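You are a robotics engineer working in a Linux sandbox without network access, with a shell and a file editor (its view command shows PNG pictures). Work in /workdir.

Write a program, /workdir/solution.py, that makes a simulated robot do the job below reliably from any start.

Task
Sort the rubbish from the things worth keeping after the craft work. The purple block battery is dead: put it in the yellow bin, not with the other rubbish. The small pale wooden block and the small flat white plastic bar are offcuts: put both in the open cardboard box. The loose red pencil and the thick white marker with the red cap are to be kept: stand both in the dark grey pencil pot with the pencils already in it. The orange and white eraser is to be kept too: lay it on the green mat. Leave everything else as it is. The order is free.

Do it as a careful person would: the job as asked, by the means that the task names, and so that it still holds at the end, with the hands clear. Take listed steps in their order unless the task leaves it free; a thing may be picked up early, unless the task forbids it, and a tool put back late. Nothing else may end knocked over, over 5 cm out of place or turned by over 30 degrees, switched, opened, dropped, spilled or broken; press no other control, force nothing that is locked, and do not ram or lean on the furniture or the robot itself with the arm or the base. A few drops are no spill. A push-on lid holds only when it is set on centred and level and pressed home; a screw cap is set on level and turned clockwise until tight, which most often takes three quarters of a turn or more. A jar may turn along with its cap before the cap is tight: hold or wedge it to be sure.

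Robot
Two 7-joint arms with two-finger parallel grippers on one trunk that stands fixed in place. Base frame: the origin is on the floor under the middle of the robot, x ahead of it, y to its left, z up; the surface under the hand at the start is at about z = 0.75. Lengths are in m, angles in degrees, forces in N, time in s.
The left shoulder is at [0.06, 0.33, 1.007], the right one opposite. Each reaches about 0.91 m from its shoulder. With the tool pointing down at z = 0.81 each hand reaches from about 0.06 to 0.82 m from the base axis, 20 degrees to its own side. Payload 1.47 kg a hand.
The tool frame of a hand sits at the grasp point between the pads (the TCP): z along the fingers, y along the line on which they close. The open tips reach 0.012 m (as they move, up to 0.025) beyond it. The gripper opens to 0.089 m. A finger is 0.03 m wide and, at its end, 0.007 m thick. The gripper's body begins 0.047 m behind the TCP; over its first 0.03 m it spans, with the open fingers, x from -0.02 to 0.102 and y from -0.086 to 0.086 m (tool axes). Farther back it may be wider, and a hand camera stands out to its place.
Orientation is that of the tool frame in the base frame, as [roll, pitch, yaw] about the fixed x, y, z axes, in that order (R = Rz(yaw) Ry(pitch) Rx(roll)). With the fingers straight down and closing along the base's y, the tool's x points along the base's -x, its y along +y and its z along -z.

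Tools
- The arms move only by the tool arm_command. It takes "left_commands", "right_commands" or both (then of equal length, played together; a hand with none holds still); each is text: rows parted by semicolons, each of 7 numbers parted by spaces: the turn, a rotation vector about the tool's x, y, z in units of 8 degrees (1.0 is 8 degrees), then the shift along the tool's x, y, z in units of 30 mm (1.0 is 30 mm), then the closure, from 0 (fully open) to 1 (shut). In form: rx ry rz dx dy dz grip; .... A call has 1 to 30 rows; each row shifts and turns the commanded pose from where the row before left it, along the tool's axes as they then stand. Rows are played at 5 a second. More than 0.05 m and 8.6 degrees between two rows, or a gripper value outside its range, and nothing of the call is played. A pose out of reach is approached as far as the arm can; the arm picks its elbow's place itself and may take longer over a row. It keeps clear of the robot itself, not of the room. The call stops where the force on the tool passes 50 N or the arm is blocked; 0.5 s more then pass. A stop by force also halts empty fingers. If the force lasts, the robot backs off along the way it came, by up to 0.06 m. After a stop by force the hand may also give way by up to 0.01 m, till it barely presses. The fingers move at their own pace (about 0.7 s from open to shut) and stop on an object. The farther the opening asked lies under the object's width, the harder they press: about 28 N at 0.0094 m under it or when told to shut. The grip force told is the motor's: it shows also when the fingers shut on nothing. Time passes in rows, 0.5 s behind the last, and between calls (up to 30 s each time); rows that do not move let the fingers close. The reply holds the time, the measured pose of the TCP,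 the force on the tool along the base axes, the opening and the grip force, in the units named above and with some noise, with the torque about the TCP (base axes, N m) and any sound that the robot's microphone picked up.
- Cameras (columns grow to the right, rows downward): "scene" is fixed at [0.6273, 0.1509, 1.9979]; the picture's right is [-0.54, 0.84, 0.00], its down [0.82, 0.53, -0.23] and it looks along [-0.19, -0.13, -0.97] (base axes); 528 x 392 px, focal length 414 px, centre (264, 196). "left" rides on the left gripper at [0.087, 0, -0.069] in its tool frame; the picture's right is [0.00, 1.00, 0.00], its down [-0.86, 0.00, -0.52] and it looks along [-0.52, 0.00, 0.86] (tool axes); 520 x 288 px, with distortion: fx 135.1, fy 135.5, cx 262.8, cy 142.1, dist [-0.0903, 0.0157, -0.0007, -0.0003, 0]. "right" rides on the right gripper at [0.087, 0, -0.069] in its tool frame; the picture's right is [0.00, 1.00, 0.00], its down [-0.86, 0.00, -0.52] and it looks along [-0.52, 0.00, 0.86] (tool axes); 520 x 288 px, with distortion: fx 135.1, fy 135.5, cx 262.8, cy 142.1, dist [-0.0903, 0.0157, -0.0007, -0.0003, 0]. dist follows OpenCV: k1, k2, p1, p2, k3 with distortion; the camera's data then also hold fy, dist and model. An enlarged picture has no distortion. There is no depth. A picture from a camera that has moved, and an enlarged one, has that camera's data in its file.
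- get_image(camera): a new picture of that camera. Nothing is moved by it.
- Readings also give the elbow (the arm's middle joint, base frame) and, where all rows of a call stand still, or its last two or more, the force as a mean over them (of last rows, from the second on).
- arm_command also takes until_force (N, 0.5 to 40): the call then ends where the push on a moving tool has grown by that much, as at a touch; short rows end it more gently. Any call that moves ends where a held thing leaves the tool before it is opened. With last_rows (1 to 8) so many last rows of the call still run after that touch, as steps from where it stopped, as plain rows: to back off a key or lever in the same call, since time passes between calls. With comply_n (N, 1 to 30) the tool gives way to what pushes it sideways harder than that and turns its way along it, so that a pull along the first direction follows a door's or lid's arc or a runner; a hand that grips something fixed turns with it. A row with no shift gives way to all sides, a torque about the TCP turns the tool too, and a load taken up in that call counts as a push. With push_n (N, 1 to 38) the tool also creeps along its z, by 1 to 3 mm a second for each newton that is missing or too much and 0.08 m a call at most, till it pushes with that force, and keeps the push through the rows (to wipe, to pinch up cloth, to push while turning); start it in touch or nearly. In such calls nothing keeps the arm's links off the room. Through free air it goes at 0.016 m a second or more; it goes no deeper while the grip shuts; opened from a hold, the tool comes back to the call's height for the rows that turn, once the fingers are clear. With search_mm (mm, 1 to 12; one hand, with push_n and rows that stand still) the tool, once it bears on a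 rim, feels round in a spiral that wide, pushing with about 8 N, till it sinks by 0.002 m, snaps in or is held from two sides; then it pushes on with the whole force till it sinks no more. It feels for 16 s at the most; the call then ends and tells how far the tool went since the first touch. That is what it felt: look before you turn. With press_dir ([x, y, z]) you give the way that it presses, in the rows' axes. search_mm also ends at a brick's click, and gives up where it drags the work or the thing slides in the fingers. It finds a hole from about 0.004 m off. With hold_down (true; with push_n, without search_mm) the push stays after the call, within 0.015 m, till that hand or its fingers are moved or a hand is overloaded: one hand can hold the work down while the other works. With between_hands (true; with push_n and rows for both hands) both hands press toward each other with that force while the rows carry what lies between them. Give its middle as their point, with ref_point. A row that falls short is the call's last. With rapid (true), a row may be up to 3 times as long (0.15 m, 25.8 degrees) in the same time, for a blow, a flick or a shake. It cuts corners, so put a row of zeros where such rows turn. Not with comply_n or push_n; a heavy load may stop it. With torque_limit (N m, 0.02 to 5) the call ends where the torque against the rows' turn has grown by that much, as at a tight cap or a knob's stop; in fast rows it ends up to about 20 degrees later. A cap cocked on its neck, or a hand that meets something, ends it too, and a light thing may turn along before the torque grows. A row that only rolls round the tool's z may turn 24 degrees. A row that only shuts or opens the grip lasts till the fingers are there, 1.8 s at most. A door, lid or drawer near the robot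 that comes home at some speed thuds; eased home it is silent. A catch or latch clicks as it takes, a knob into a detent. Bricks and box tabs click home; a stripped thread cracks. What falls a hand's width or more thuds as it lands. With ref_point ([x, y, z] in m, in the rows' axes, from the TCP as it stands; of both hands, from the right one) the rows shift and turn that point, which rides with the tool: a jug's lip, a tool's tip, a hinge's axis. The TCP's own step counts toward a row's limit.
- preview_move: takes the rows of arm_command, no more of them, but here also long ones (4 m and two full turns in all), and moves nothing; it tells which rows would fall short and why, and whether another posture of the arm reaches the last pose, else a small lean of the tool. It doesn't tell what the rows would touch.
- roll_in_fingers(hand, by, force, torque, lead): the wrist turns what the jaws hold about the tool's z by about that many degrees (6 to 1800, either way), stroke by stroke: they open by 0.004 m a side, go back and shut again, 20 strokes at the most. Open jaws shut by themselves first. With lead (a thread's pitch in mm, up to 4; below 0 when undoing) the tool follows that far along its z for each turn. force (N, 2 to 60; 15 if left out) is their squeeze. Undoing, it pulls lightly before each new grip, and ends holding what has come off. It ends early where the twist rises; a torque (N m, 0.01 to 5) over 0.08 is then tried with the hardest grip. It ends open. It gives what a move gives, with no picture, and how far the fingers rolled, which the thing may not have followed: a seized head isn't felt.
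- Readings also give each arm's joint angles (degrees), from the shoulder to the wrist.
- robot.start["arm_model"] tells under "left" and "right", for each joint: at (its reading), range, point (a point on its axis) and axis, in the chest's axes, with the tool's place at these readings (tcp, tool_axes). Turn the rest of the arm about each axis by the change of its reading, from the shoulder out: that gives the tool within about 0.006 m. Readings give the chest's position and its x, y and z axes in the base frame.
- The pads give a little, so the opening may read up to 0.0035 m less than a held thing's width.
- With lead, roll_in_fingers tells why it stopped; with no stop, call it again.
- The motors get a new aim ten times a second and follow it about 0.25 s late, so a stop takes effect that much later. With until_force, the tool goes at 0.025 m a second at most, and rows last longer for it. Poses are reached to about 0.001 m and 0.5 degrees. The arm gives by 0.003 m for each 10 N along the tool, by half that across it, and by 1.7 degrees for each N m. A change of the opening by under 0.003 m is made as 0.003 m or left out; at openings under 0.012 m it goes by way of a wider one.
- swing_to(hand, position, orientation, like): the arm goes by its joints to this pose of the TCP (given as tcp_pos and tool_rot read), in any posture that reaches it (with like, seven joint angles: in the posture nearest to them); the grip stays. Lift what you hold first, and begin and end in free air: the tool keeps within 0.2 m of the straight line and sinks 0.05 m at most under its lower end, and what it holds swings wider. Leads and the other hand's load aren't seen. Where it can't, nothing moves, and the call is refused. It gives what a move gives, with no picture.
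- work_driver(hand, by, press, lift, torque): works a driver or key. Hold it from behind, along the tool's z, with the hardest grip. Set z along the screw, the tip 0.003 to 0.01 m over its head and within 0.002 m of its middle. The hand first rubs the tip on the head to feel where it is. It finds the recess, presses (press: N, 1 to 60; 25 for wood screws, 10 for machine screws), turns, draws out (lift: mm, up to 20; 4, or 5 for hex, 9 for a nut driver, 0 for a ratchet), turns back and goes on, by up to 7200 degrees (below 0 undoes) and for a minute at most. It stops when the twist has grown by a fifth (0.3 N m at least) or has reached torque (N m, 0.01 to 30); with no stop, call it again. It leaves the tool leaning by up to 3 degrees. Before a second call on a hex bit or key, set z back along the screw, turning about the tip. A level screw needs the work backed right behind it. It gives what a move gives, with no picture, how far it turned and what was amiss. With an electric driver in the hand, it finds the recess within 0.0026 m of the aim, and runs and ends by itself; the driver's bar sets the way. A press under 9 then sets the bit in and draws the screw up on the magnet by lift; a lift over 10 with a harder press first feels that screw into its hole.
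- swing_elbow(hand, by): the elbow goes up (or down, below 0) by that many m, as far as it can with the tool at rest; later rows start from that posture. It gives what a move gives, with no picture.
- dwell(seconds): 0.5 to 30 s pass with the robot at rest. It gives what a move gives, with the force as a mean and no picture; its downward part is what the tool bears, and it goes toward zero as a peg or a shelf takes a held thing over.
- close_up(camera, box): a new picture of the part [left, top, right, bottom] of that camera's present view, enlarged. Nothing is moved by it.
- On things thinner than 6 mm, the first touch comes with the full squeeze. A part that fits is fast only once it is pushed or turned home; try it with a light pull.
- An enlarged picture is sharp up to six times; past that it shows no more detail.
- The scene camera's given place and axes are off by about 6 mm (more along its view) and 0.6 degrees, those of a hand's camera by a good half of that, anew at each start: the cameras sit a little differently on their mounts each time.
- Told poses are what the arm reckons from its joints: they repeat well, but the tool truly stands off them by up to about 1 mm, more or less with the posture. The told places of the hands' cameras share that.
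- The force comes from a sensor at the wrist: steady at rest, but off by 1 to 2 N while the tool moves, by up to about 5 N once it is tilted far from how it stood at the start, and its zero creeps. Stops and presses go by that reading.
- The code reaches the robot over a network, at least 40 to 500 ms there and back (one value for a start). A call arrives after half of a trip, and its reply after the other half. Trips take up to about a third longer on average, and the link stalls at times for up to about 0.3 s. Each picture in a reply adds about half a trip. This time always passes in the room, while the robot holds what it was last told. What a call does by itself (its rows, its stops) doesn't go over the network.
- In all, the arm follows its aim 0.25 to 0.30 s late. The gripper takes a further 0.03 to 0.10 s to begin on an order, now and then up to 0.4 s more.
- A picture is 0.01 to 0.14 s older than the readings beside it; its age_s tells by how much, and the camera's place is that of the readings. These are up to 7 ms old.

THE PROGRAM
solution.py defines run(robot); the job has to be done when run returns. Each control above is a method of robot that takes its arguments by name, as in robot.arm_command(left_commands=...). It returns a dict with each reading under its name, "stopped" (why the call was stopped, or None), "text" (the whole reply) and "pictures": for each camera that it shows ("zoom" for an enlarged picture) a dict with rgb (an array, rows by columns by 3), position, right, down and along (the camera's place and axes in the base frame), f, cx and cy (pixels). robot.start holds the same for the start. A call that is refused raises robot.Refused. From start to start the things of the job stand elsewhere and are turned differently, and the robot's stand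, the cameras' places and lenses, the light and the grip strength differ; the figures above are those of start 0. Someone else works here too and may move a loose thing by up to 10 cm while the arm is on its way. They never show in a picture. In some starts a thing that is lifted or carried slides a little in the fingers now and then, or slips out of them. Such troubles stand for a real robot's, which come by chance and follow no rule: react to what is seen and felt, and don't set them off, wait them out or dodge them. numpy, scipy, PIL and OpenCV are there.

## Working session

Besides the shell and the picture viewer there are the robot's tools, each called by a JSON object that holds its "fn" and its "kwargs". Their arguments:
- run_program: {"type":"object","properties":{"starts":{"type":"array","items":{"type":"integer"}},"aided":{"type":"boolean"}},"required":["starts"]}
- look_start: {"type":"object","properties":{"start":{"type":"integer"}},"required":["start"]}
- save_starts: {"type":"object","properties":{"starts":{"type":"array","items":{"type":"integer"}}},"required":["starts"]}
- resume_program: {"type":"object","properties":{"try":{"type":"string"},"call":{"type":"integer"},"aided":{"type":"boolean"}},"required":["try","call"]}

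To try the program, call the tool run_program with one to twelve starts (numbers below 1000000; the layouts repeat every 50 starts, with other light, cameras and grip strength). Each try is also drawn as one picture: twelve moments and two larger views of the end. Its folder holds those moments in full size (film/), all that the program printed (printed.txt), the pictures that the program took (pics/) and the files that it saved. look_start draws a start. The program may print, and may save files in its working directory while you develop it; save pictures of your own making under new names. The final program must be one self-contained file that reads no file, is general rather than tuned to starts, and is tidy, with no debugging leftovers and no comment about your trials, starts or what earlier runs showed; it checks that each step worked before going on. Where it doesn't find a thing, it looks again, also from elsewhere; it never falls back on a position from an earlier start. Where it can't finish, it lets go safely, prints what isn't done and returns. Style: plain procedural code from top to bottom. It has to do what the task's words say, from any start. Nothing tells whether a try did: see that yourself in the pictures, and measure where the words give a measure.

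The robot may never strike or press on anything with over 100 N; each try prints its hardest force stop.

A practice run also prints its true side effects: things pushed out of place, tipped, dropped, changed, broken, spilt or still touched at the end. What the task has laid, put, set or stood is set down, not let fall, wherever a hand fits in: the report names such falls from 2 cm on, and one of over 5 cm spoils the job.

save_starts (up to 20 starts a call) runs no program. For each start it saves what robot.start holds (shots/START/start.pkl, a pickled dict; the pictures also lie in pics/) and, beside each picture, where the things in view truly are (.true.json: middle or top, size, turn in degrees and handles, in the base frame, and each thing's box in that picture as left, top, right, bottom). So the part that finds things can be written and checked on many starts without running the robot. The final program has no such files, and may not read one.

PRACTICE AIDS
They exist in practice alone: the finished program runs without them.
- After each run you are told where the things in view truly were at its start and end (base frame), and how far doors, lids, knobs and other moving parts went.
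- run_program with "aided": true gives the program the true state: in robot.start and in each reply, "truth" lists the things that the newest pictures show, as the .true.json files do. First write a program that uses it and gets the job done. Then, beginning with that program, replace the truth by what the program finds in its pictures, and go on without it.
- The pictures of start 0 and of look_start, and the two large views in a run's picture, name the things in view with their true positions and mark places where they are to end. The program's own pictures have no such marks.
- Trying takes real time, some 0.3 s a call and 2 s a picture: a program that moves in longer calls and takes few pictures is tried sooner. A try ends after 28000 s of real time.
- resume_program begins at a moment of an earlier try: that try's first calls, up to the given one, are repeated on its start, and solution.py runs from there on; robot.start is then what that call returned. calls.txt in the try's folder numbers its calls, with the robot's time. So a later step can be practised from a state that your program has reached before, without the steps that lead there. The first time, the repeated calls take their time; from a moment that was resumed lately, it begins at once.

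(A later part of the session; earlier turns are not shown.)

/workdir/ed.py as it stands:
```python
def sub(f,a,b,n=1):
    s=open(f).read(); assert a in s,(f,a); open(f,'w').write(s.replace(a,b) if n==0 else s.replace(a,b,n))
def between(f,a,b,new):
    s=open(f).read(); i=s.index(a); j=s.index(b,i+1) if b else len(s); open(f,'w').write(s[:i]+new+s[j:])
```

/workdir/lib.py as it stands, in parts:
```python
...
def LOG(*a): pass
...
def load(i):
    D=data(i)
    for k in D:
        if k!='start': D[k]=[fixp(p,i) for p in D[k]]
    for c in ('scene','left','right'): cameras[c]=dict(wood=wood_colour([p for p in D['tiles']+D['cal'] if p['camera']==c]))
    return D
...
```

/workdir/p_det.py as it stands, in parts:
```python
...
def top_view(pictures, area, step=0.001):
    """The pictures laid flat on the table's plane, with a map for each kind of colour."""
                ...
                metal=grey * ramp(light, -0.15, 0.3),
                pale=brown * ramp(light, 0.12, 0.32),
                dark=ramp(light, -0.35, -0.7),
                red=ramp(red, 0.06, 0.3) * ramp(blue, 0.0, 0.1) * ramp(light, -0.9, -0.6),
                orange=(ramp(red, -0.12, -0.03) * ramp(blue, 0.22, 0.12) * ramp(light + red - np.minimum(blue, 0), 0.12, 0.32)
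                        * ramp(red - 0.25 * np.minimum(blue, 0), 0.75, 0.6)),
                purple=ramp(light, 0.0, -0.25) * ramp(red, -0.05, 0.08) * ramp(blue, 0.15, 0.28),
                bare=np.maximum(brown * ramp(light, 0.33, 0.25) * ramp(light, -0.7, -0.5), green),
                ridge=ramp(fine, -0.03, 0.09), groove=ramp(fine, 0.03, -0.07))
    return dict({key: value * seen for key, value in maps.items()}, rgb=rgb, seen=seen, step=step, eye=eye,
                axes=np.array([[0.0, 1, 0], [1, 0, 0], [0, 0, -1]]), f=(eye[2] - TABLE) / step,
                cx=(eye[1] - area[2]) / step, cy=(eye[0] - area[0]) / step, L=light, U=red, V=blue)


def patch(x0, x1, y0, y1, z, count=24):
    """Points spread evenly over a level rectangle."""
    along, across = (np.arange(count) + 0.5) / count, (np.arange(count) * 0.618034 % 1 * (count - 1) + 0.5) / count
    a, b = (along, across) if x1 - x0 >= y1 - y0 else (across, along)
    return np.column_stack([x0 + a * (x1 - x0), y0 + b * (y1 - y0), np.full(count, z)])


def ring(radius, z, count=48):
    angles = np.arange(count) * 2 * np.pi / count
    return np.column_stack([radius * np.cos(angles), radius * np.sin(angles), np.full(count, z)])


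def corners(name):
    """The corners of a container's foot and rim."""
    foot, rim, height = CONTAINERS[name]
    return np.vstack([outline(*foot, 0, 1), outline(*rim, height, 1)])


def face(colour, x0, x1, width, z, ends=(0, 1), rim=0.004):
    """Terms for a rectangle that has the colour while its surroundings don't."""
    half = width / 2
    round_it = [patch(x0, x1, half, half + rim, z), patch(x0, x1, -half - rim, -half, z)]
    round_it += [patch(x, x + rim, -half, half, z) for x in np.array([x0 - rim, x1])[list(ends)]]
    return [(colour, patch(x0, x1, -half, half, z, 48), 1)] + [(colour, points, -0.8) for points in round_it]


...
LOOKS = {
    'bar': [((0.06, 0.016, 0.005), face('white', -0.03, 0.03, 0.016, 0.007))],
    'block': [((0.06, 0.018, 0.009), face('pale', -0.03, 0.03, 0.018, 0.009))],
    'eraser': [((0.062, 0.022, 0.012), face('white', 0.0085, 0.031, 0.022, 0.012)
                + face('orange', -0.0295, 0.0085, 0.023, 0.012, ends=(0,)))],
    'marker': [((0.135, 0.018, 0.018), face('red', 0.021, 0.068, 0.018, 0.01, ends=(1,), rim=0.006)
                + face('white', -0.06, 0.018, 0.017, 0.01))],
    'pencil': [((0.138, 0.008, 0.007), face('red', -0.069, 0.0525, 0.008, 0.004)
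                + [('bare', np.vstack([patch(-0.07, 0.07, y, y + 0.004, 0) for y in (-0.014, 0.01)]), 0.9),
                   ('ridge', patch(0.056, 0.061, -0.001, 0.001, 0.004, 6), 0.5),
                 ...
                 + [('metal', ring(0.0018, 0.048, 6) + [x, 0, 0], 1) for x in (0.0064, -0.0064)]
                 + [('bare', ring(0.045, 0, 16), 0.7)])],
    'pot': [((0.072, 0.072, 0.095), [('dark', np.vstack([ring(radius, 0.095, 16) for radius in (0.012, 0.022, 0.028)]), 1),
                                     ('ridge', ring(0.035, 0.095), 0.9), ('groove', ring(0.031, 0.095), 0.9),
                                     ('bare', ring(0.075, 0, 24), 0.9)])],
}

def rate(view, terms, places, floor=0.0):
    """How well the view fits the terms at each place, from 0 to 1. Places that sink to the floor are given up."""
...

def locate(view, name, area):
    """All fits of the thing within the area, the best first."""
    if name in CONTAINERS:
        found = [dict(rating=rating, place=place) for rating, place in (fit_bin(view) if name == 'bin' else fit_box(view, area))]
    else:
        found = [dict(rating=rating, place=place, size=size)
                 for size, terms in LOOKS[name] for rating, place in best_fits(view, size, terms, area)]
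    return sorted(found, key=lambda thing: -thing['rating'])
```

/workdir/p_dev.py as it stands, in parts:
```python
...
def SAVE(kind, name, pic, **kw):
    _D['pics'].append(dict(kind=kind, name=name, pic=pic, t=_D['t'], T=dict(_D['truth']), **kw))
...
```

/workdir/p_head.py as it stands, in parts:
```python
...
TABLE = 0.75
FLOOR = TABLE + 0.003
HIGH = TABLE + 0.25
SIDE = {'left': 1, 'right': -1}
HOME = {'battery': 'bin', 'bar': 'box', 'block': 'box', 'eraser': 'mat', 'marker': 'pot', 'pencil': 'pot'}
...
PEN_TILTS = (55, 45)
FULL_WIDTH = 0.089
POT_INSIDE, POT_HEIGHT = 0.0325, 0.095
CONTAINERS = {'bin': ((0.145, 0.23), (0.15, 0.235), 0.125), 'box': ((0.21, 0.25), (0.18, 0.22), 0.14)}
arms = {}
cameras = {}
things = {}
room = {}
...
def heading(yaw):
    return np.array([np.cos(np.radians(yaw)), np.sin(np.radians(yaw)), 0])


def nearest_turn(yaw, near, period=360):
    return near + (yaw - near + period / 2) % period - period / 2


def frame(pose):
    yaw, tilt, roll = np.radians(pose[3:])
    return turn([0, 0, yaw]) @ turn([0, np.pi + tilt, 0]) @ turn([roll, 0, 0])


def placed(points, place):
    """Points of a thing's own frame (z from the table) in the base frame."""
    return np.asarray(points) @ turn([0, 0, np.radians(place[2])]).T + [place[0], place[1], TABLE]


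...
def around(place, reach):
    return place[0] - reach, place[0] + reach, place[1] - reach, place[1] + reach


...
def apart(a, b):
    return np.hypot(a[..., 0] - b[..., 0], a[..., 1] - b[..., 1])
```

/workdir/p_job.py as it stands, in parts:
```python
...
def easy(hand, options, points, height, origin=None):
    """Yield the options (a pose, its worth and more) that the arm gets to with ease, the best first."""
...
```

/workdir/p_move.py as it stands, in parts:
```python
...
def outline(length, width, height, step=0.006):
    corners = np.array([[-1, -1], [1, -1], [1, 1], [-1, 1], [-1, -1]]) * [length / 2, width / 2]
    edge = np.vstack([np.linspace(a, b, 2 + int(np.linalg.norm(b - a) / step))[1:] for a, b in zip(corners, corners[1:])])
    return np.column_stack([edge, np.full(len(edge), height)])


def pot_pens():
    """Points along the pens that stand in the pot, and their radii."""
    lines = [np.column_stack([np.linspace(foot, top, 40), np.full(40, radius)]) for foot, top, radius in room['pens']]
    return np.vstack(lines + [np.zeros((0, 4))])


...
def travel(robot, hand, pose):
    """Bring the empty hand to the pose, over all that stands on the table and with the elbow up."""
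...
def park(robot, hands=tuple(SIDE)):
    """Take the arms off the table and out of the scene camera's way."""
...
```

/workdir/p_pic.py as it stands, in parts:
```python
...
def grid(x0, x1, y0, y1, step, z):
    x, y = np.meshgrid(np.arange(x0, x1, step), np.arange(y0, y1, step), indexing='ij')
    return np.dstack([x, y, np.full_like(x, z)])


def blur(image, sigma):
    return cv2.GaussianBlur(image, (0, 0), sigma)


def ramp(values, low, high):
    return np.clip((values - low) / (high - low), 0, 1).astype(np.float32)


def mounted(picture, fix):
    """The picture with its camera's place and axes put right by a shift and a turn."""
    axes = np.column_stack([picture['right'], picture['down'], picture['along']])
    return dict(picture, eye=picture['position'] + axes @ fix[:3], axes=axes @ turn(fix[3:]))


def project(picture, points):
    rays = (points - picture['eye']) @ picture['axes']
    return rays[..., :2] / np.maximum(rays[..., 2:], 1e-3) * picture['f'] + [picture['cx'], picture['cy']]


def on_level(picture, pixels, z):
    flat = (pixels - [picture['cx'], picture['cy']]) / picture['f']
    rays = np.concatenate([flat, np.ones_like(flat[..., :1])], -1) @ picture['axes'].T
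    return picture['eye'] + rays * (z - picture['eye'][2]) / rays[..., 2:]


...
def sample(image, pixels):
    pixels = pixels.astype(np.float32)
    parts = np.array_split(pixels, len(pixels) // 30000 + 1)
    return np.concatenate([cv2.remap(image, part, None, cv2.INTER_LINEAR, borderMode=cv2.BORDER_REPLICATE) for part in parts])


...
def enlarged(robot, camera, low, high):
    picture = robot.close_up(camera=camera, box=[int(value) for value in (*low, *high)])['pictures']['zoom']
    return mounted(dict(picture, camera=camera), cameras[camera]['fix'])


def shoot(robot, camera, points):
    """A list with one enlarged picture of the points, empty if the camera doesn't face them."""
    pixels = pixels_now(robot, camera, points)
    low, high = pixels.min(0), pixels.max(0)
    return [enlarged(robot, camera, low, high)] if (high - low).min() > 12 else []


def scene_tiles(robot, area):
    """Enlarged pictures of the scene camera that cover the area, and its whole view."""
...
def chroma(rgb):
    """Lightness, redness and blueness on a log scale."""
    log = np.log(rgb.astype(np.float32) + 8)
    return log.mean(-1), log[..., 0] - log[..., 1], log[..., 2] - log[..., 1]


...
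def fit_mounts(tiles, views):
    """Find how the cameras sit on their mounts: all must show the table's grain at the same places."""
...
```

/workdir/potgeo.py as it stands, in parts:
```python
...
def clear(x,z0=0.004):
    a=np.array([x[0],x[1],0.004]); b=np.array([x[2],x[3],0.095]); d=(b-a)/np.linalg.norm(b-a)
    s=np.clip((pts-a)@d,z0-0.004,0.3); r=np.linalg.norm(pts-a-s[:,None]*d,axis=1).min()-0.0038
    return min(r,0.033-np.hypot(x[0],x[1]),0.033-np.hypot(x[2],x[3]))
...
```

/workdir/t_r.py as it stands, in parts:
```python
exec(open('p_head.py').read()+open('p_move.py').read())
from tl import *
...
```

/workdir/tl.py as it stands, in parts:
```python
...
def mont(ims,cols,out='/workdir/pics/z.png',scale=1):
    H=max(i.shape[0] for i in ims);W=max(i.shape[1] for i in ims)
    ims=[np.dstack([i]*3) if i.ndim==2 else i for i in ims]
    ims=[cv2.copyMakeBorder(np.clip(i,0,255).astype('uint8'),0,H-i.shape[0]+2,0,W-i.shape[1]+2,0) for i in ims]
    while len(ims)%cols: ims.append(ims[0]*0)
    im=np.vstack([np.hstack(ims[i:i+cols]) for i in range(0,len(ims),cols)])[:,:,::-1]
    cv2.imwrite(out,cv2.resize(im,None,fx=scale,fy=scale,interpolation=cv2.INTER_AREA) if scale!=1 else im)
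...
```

View /workdir/pics/z.png

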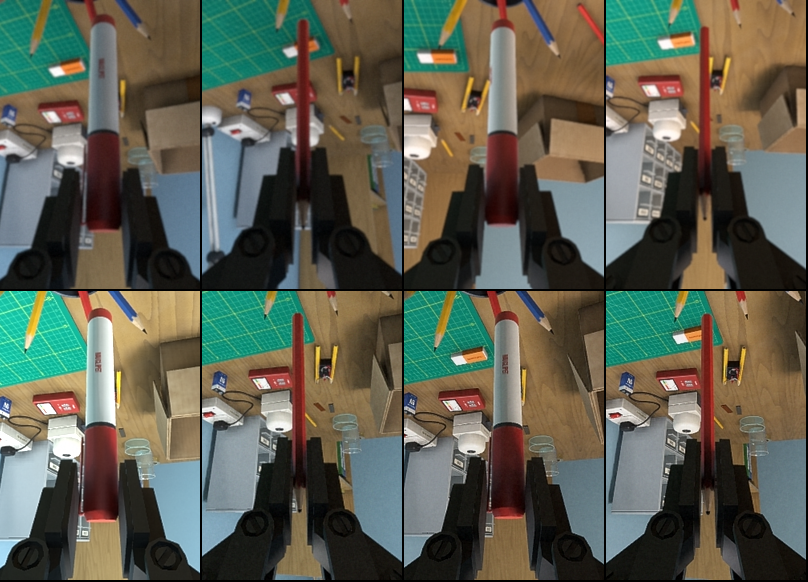

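```bash
cd /workdir && python3 - <<'EOF'
from ed import *
f='p_det.py'
sub(f,"""                ridge=ramp(fine""","""                ground=np.maximum(np.maximum(brown, green), yellow),
                ridge=ramp(fine""")
sub(f,"""    'block': [((0.06, 0.018, 0.009), face('pale', -0.03, 0.03, 0.018, 0.009))],
    'eraser': [((0.062, 0.022, 0.012), face('white', 0.0085, 0.031, 0.022, 0.012)
                + face('orange', -0.0295, 0.0085, 0.023, 0.012, ends=(0,)))],
""","""    'block': [((0.06, width, height), face('pale', -0.03, 0.03, width, height)) for width, height in ((0.018, 0.009), (0.009, 0.018))],
    'eraser': [((0.062, width, height), face('white', 0.0085, 0.031, width, height)
                + face('orange', -0.0295, 0.0085, width + 0.001, height, ends=(0,))) for width, height in ((0.022, 0.012), (0.012, 0.022))],
""")
sub(f,"[('bare', np.vstack([patch(-0.07","[('ground', np.vstack([patch(-0.07")
sub(f,"[('bare', ring(0.045, 0, 16), 0.7)])],","""[('ground', ring(0.045, 0, 16), 0.7)])]
    + [((0.049, width, height), face('purple', -0.022, 0.022, width, height)) for width, height in ((0.026, 0.018), (0.018, 0.026))],""")
sub(f,"('bare', ring(0.075, 0, 24), 0.9)])],\n}","('ground', ring(0.075, 0, 24), 0.9)])],\n}\nLEAST_RATING = {'bar': 0.45, 'block': 0.45, 'eraser': 0.22, 'marker': 0.2, 'pencil': 0.25, 'battery': 0.45, 'pot': 0.15, 'box': 0.15, 'bin': 0.4}")
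sub(f,"""def locate(view, name, area):
    \"\"\"All fits of the thing within the area, the best first.\"\"\"""",'''def fit_rim(views, place):
    """The pot's place, from its rim in several views."""
    for step in (0.001, 0.0003):
        places = grid(*around(place, 10 * step), step, 0).reshape(-1, 3)
        place = places[np.prod([rate(view, LOOKS['pot'][0][1], places) for view in views], axis=0).argmax()]
    return place


def pen_contrast(pictures, lines, radius, spans):
    """How well pens of the radius show along lines (x and y at the pot's floor, and at its rim), so far past the rim."""
    feet, rims = np.insert(lines[:, :2], 2, FLOOR, 1), np.insert(lines[:, 2:], 2, TABLE + POT_HEIGHT, 1)
    axes = (rims - feet) / np.linalg.norm(rims - feet, axis=1)[:, None]
    points = (rims[:, None] + axes[:, None] * spans[:, None]).astype(np.float32)
    contrasts, colours = [], []
    for picture in pictures:
        side = np.cross(axes, rims - picture['eye'])
        side = (side / np.linalg.norm(side, axis=1)[:, None])[:, None]
        middle = project(picture, points)
        outward = project(picture, points + side * radius) - middle
        left, right, beside_left, beside_right = (sample(picture['tones'], middle + share * outward)
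                                                  for share in (0.5, -0.5, 1 + 0.0015 / radius, -1 - 0.0015 / radius))
        own = (left + right)[:, spans < 0.036].mean(1, keepdims=True) / 2
        unlike = [np.minimum(np.linalg.norm(tones - own, axis=2), 0.5) for tones in (left, right, beside_left, beside_right)]
        contrasts.append(np.minimum(*unlike[2:]) - np.maximum(*unlike[:2]))
        colours.append(own[..., 1:])
    return np.mean(contrasts, 0) + 0.5 * np.min(contrasts, 0) - np.linalg.norm(np.std(colours, 0), axis=2)


def find_pens(pictures, place):
    """The pens in the pot, each as foot, top and radius."""
    pictures = [dict(picture, tones=np.dstack(chroma(blur(picture['rgb'], 0.7))) * np.float32([0.7, 1, 1])) for picture in pictures]
    spans, found = np.linspace(0, 0.035, 8), []
    cube = np.stack(np.meshgrid(*[[-1, 0, 1]] * 4), -1).reshape(-1, 4) * [0.002, 0.002, 0.001, 0.001]
    for radius in (0.0095, 0.0036):
        reach = POT_INSIDE - radius
        feet = np.vstack([ring(reach * share, 0, int(30 * share) + 1) for share in (1, 0.75, 0.45, 0)])[:, :2]
        rims = np.vstack([ring(reach * share, 0, int(72 * share) + 1) for share in np.arange(1, 0, -0.1)])[:, :2]
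        lines = np.column_stack([np.repeat(feet, len(rims), 0), np.tile(rims, (len(feet), 1))]) + np.tile(place[:2], 2)
        ratings = pen_contrast(pictures, lines, radius, spans).mean(1)
        for _ in range(16):
            line = lines[ratings.argmax()]
            ratings[apart(lines[:, 2:], line[2:]) < 0.005] = -1
            for scale in (1, 1, 0.5, 0.5, 0.25):
                near = pen_contrast(pictures, line + scale * cube, radius, spans).mean(1)
                line = line + scale * cube[near.argmax()]
            found.append((near.max(), line, radius))
    pens = []
    for rating, line, radius in sorted(found, key=lambda pen: -pen[0]):
        foot, rim = np.r_[line[:2], FLOOR], np.r_[line[2:], TABLE + POT_HEIGHT]
        axis = (rim - foot) / np.linalg.norm(rim - foot)
        if rating > 0.0 and all(np.linalg.norm(np.cross(rim + 0.02 * axis - a, b - a)) > 0.8 * (radius + r) * np.linalg.norm(b - a) for a, b, r, _ in pens):
            spans = np.arange(0, 0.08, 0.002)
            shown = np.cumsum(pen_contrast(pictures, line[None], radius, spans)[0] - rating / 3)
            top = foot + 0.135 * axis if radius > 0.005 else rim + (spans[shown.argmax()] + 0.017) * axis
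            pens.append((foot, top, radius, rating))
    return pens


def locate(view, name, area):
    """All fits of the thing within the area, the best first."""''')
open('p_see.py','w').write('''# ---------------------------------------------------------------- looking about

def calibrate(robot):
    """Let both hands' cameras and the scene camera look at the same table, to find how they are mounted."""
    cameras.update({name: dict(fix=np.zeros(6)) for name in ('scene', *SIDE)})
    views = []
    park(robot)
    for hand, side in SIDE.items():
        for x, y, z, yaw, tilt in ((0.44, 0.08, 1, 10, 0), (0.5, 0.08, 1.05, 90, 15), (0.5, 0.05, 1, 170, 0), (0.46, 0.1, 1, 230, -15)):
            travel(robot, hand, np.array([x, y * side, z, yaw * side, tilt, 0]))
            views.append(enlarged(robot, hand, (135, 20), (390, 160)))
        park(robot)
    fit_mounts(scene_tiles(robot, WORK_AREA), views)


def look_at(robot, hand, target, eye, reach):
    """A list with a picture of the target's surroundings, from the hand's camera at the eye point; empty if out of reach."""
    options = []
    for yaw in range(0, 360, 30):
        tilt = 15 - np.degrees(np.arctan2((target - eye) @ heading(yaw), eye[2] - target[2]))
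        pose = np.array([0, 0, 0, yaw, tilt, 0])
        pose[:3] = eye - frame(pose) @ [0.087, 0, -0.069]
        options.append(dict(pose=pose, worth=-2e-5 * abs(nearest_turn(yaw - arms[hand]['pose'][3], 0)) - 1e-4 * abs(tilt - 15)))
    for option in easy(hand, options, np.zeros((0, 3)), HIGH):
        park(robot, [other for other in SIDE if other != hand])
        arms[hand]['grip'] = 0
        travel(robot, hand, option['pose'])
        return shoot(robot, hand, target + ring(reach, 0))
    return []


def nearest_hand(place):
    return min(SIDE, key=lambda hand: apart(place, arms[hand]['shoulder']))


def container_at(place):
    """The name of the container that the place lies in, or None."""
    for name, (_, rim, _) in CONTAINERS.items():
        if name in things:
            centre = things[name]['place']
            if all(abs((place - centre) @ heading(centre[2] + 90 * k)) < rim[k] / 2 for k in (0, 1)):
                return name
    return None


def spot(view, name, area):
    """Note the thing where the view shows it best. True if it does show it."""
    found = locate(view, name, area)
    LOG('   # spot', name, 'hand' if view['eye'][2] < 1.5 else 'scene', *['%.2f %s' % (t['rating'], t['place'].round(3)) for t in found[:1]])
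    for thing in found:
        place = thing['place']
        if thing['rating'] > LEAST_RATING[name] and not any(other == name and apart(place, at) < 0.015 for other, at in room['decoys']):
            green = sample(view['green'], project(view, placed(ring(0.02, 0), place))[None]).mean()
            things[name] = dict(thing, base=FLOOR if green > 0.3 or container_at(place) else TABLE)
            return True
    return False


def read_room(view):
    """Note the table's edge, the unknown things on it (taken to be as high as wide), and the room on the mat and on the bare top."""
    step, shape = view['step'], view['seen'].shape
    known = np.zeros(shape, np.uint8)
    for name, thing in things.items():
        if name in CONTAINERS:
            points = corners(name)
        elif name == 'pot':
            points = np.vstack([ring(0.036, 0), ring(0.062, 0.15)])
        else:
            points = np.vstack([outline(*thing['size'][:2], z, 1) for z in (0, thing['size'][2])])
        cv2.fillConvexPoly(known, cv2.convexHull(project(view, placed(points, thing['place'])).astype(np.int32)), 1)
    known = cv2.dilate(known, np.ones((round(0.016 / step),) * 2)) > 0
    bare, green = (cv2.medianBlur((view[colour] > 0.4).astype(np.uint8), 7) > 0 for colour in ('bare', 'green'))
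    points = on_level(view, np.dstack(np.meshgrid(np.arange(shape[1]), np.arange(shape[0]))).astype(float), TABLE)
    room['edge'] = points[np.argmax(view['brown'][:, np.abs(points[0, :, 1]) < 0.15].mean(1) > 0.5), 0, 0]

    def depth(mask):
        return cv2.distanceTransform(np.pad(mask, 1).astype(np.uint8), cv2.DIST_L2, 3)[1:-1, 1:-1] * step

    inner = depth(view['seen'] & ~bare & ~known & (points[..., 0] > room['edge'] + 0.012))
    height = np.minimum(2 * cv2.dilate(inner, np.ones((round(0.04 / step),) * 2)), 0.06)
    room['clutter'] = (points + height[..., None] * [0, 0, 1])[::6, ::6][inner[::6, ::6] > 0.001]
    room['spots'] = (points + green[..., None] * [0, 0, FLOOR - TABLE])[::10, ::10].reshape(-1, 3)
    room['mat'] = depth(green & ~known)[::10, ::10].ravel()
    room['top'] = np.maximum(room['mat'], depth(bare & ~green & ~known)[::10, ::10].ravel())


def survey(robot, names):
    """Find the containers and the named things with the scene camera. What it doesn't show is forgotten."""
    park(robot)
    tiles = scene_tiles(robot, WORK_AREA)
    sides = [shoot(robot, 'scene', placed(ring(0.2, 0.1), [0.38, 0.45 * side, 0])) for side in SIDE.values()]
    view = top_view(tiles[:-1] + sum(sides, []) + tiles[-1:], (0.1, 0.9, -0.85, 0.9))
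    SAVE('survey', names, tiles[:-1] + sum(sides, []) + tiles[-1:])
    for name, area in (('box', (0.25, 0.57, 0.15, 0.7)), ('bin', None), ('pot', (0.35, 0.72, -0.1, 0.3))):
        before = things.get(name)
        if spot(view, name, area) and before and apart(before['place'], things[name]['place']) < 0.012:
            things[name] = before
    for name in names:
        things.pop(name, None)
        if spot(view, name, (0.18, 0.78, -0.6, 0.55)) and container_at(things[name]['place']):
            del things[name]
    read_room(view)


def look_closely(robot, hand, name, reach):
    """Find the thing anew with the hand's camera, near where it was. True if it is there."""
    thing = things[name]
    height = CONTAINERS[name][2] if name in CONTAINERS else thing['size'][2]
    pictures = shoot(robot, hand, placed(ring(reach, height), thing['place']))
    SAVE('look', name, pictures)
    return bool(pictures) and spot(hand_view(pictures[0], thing['place'], height, reach), name, around(thing['place'], reach / 2))


def hand_view(picture, place, height, reach):
    """The top view of what a hand's picture shows round the place, at that height over the table."""
    gain = (picture['eye'][2] - TABLE) / (picture['eye'][2] - TABLE - height)
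    middle = picture['eye'][:2] + (place[:2] - picture['eye'][:2]) * gain
    return top_view([picture], around(middle, (reach + 0.02) * gain), 0.001 if reach * gain > 0.15 else 0.0007)


def inspect_pot(robot):
    """Look into the pot from three sides, for its place and the pens in it."""
    place = things['pot']['place']
    target = np.r_[place[:2], TABLE + POT_HEIGHT + 0.02]
    pictures = sum((look_at(robot, nearest_hand(place), target, target + eye, 0.09) for eye in ring(0.065, 0.21, 3) * [-1, 1, 1]), [])
    SAVE('pot', 'pot', pictures)
    if pictures:
        things['pot']['place'] = place = fit_rim([hand_view(picture, place, POT_HEIGHT, 0.07) for picture in pictures], place)
        things['pot']['pens'] = [(foot - place, top - place, radius) for foot, top, radius, rating in find_pens(pictures, place) if rating > 0.1]


def search(robot, name):
    """Look for the thing with the hands' cameras: in the containers, then all over the table."""
    places = [things[other]['place'] for other in sorted(CONTAINERS, key=lambda other: other != HOME.get(name)) if other in things]
    places += [np.array([x, y, 0]) for y in (0, 0.22, -0.22, 0.46, -0.46) for x in (0.34, 0.58)]
    for place in places:
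        target = np.r_[place[:2], TABLE]
        for picture in look_at(robot, nearest_hand(place), target, target + [0, 0, 0.36], 0.2 if name in HOME else 0.4):
            SAVE('search', name, [picture])
            if spot(hand_view(picture, place, 0, 0.2 if name in HOME else 0.4), name, around(place, 0.14)):
                return True
    return False


''')
sub('p_head.py',"FULL_WIDTH =","WORK_AREA = (0.2, 0.72, -0.42, 0.38)\nFULL_WIDTH =")
sub('p_move.py',"""    lines = [np.column_stack([np.linspace(foot, top, 40), np.full(40, radius)]) for foot, top, radius in room['pens']]
""","""    place = things['pot']['place']
    lines = [np.column_stack([place + np.linspace(foot, top, 40), np.full(40, radius)]) for foot, top, radius in things['pot'].get('pens', [])]
""")
EOF
cat > t_room.py <<'EOF'
from lib import *
exec(open('p_see.py').read())
ims=[]
for i in (0,3,4,9,10,39):
    D=load(i); things.clear(); room['decoys']=[]
    V=top_view(D['tiles']+D['s used battery bin']+D['s open cardboard box']+D['whole'],(0.1,0.9,-0.85,0.9))
    for name, area in (('box', (0.25, 0.57, 0.15, 0.7)), ('bin', None), ('pot', (0.35, 0.72, -0.1, 0.3))): spot(V,name,area)
    t0=time.time()
    for n in HOME: spot(V,n,(0.18, 0.78, -0.6, 0.55))
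    t1=time.time(); read_room(V); print(i,room['edge'].round(3),(things['pot']['place'][0]-room['edge']).round(3),len(room['clutter']),[things[n]['size'][2] for n in HOME if n in things],round(t1-t0,1),round(time.time()-t1,1))
    im=V['rgb'].copy()
    for p in room['clutter']: cv2.circle(im,tuple(project(V,p*[1,1,0]+[0,0,TABLE]).astype(int).tolist()),2,(255,0,float((p[2]-TABLE)/0.06*255)),-1)
    for p,m,t in zip(room['spots'],room['mat'],room['top']):
        if t>0.045: cv2.circle(im,tuple(project(V,p).astype(int).tolist()),2,(255,255,255) if m>0.045 else (0,255,255),-1)
    ims.append(im[50:720,200:1500][::-1,::-1])
mont(ims,2,scale=0.46)
EOF
python3 t_room.py
```

```text
0 0.258 0.272 1854 [0.049, 0.005, 0.009, 0.012, 0.018, 0.007] 3.2 0.2
3 0.262 0.268 2962 [0.049, 0.005, 0.009, 0.012, 0.018, 0.007] 5.3 0.2
4 0.309 0.271 2078 [0.049, 0.005, 0.009, 0.012, 0.018, 0.007] 3.5 0.2
9 0.309 0.271 2096 [0.049, 0.005, 0.009, 0.012, 0.018, 0.007] 3.6 0.3
10 0.258 0.27 4366 [0.049, 0.005, 0.009, 0.012, 0.018, 0.007] 4.3 0.3
39 0.258 0.271 1743 [0.049, 0.005, 0.009, 0.012, 0.018, 0.007] 3.7 0.2
```

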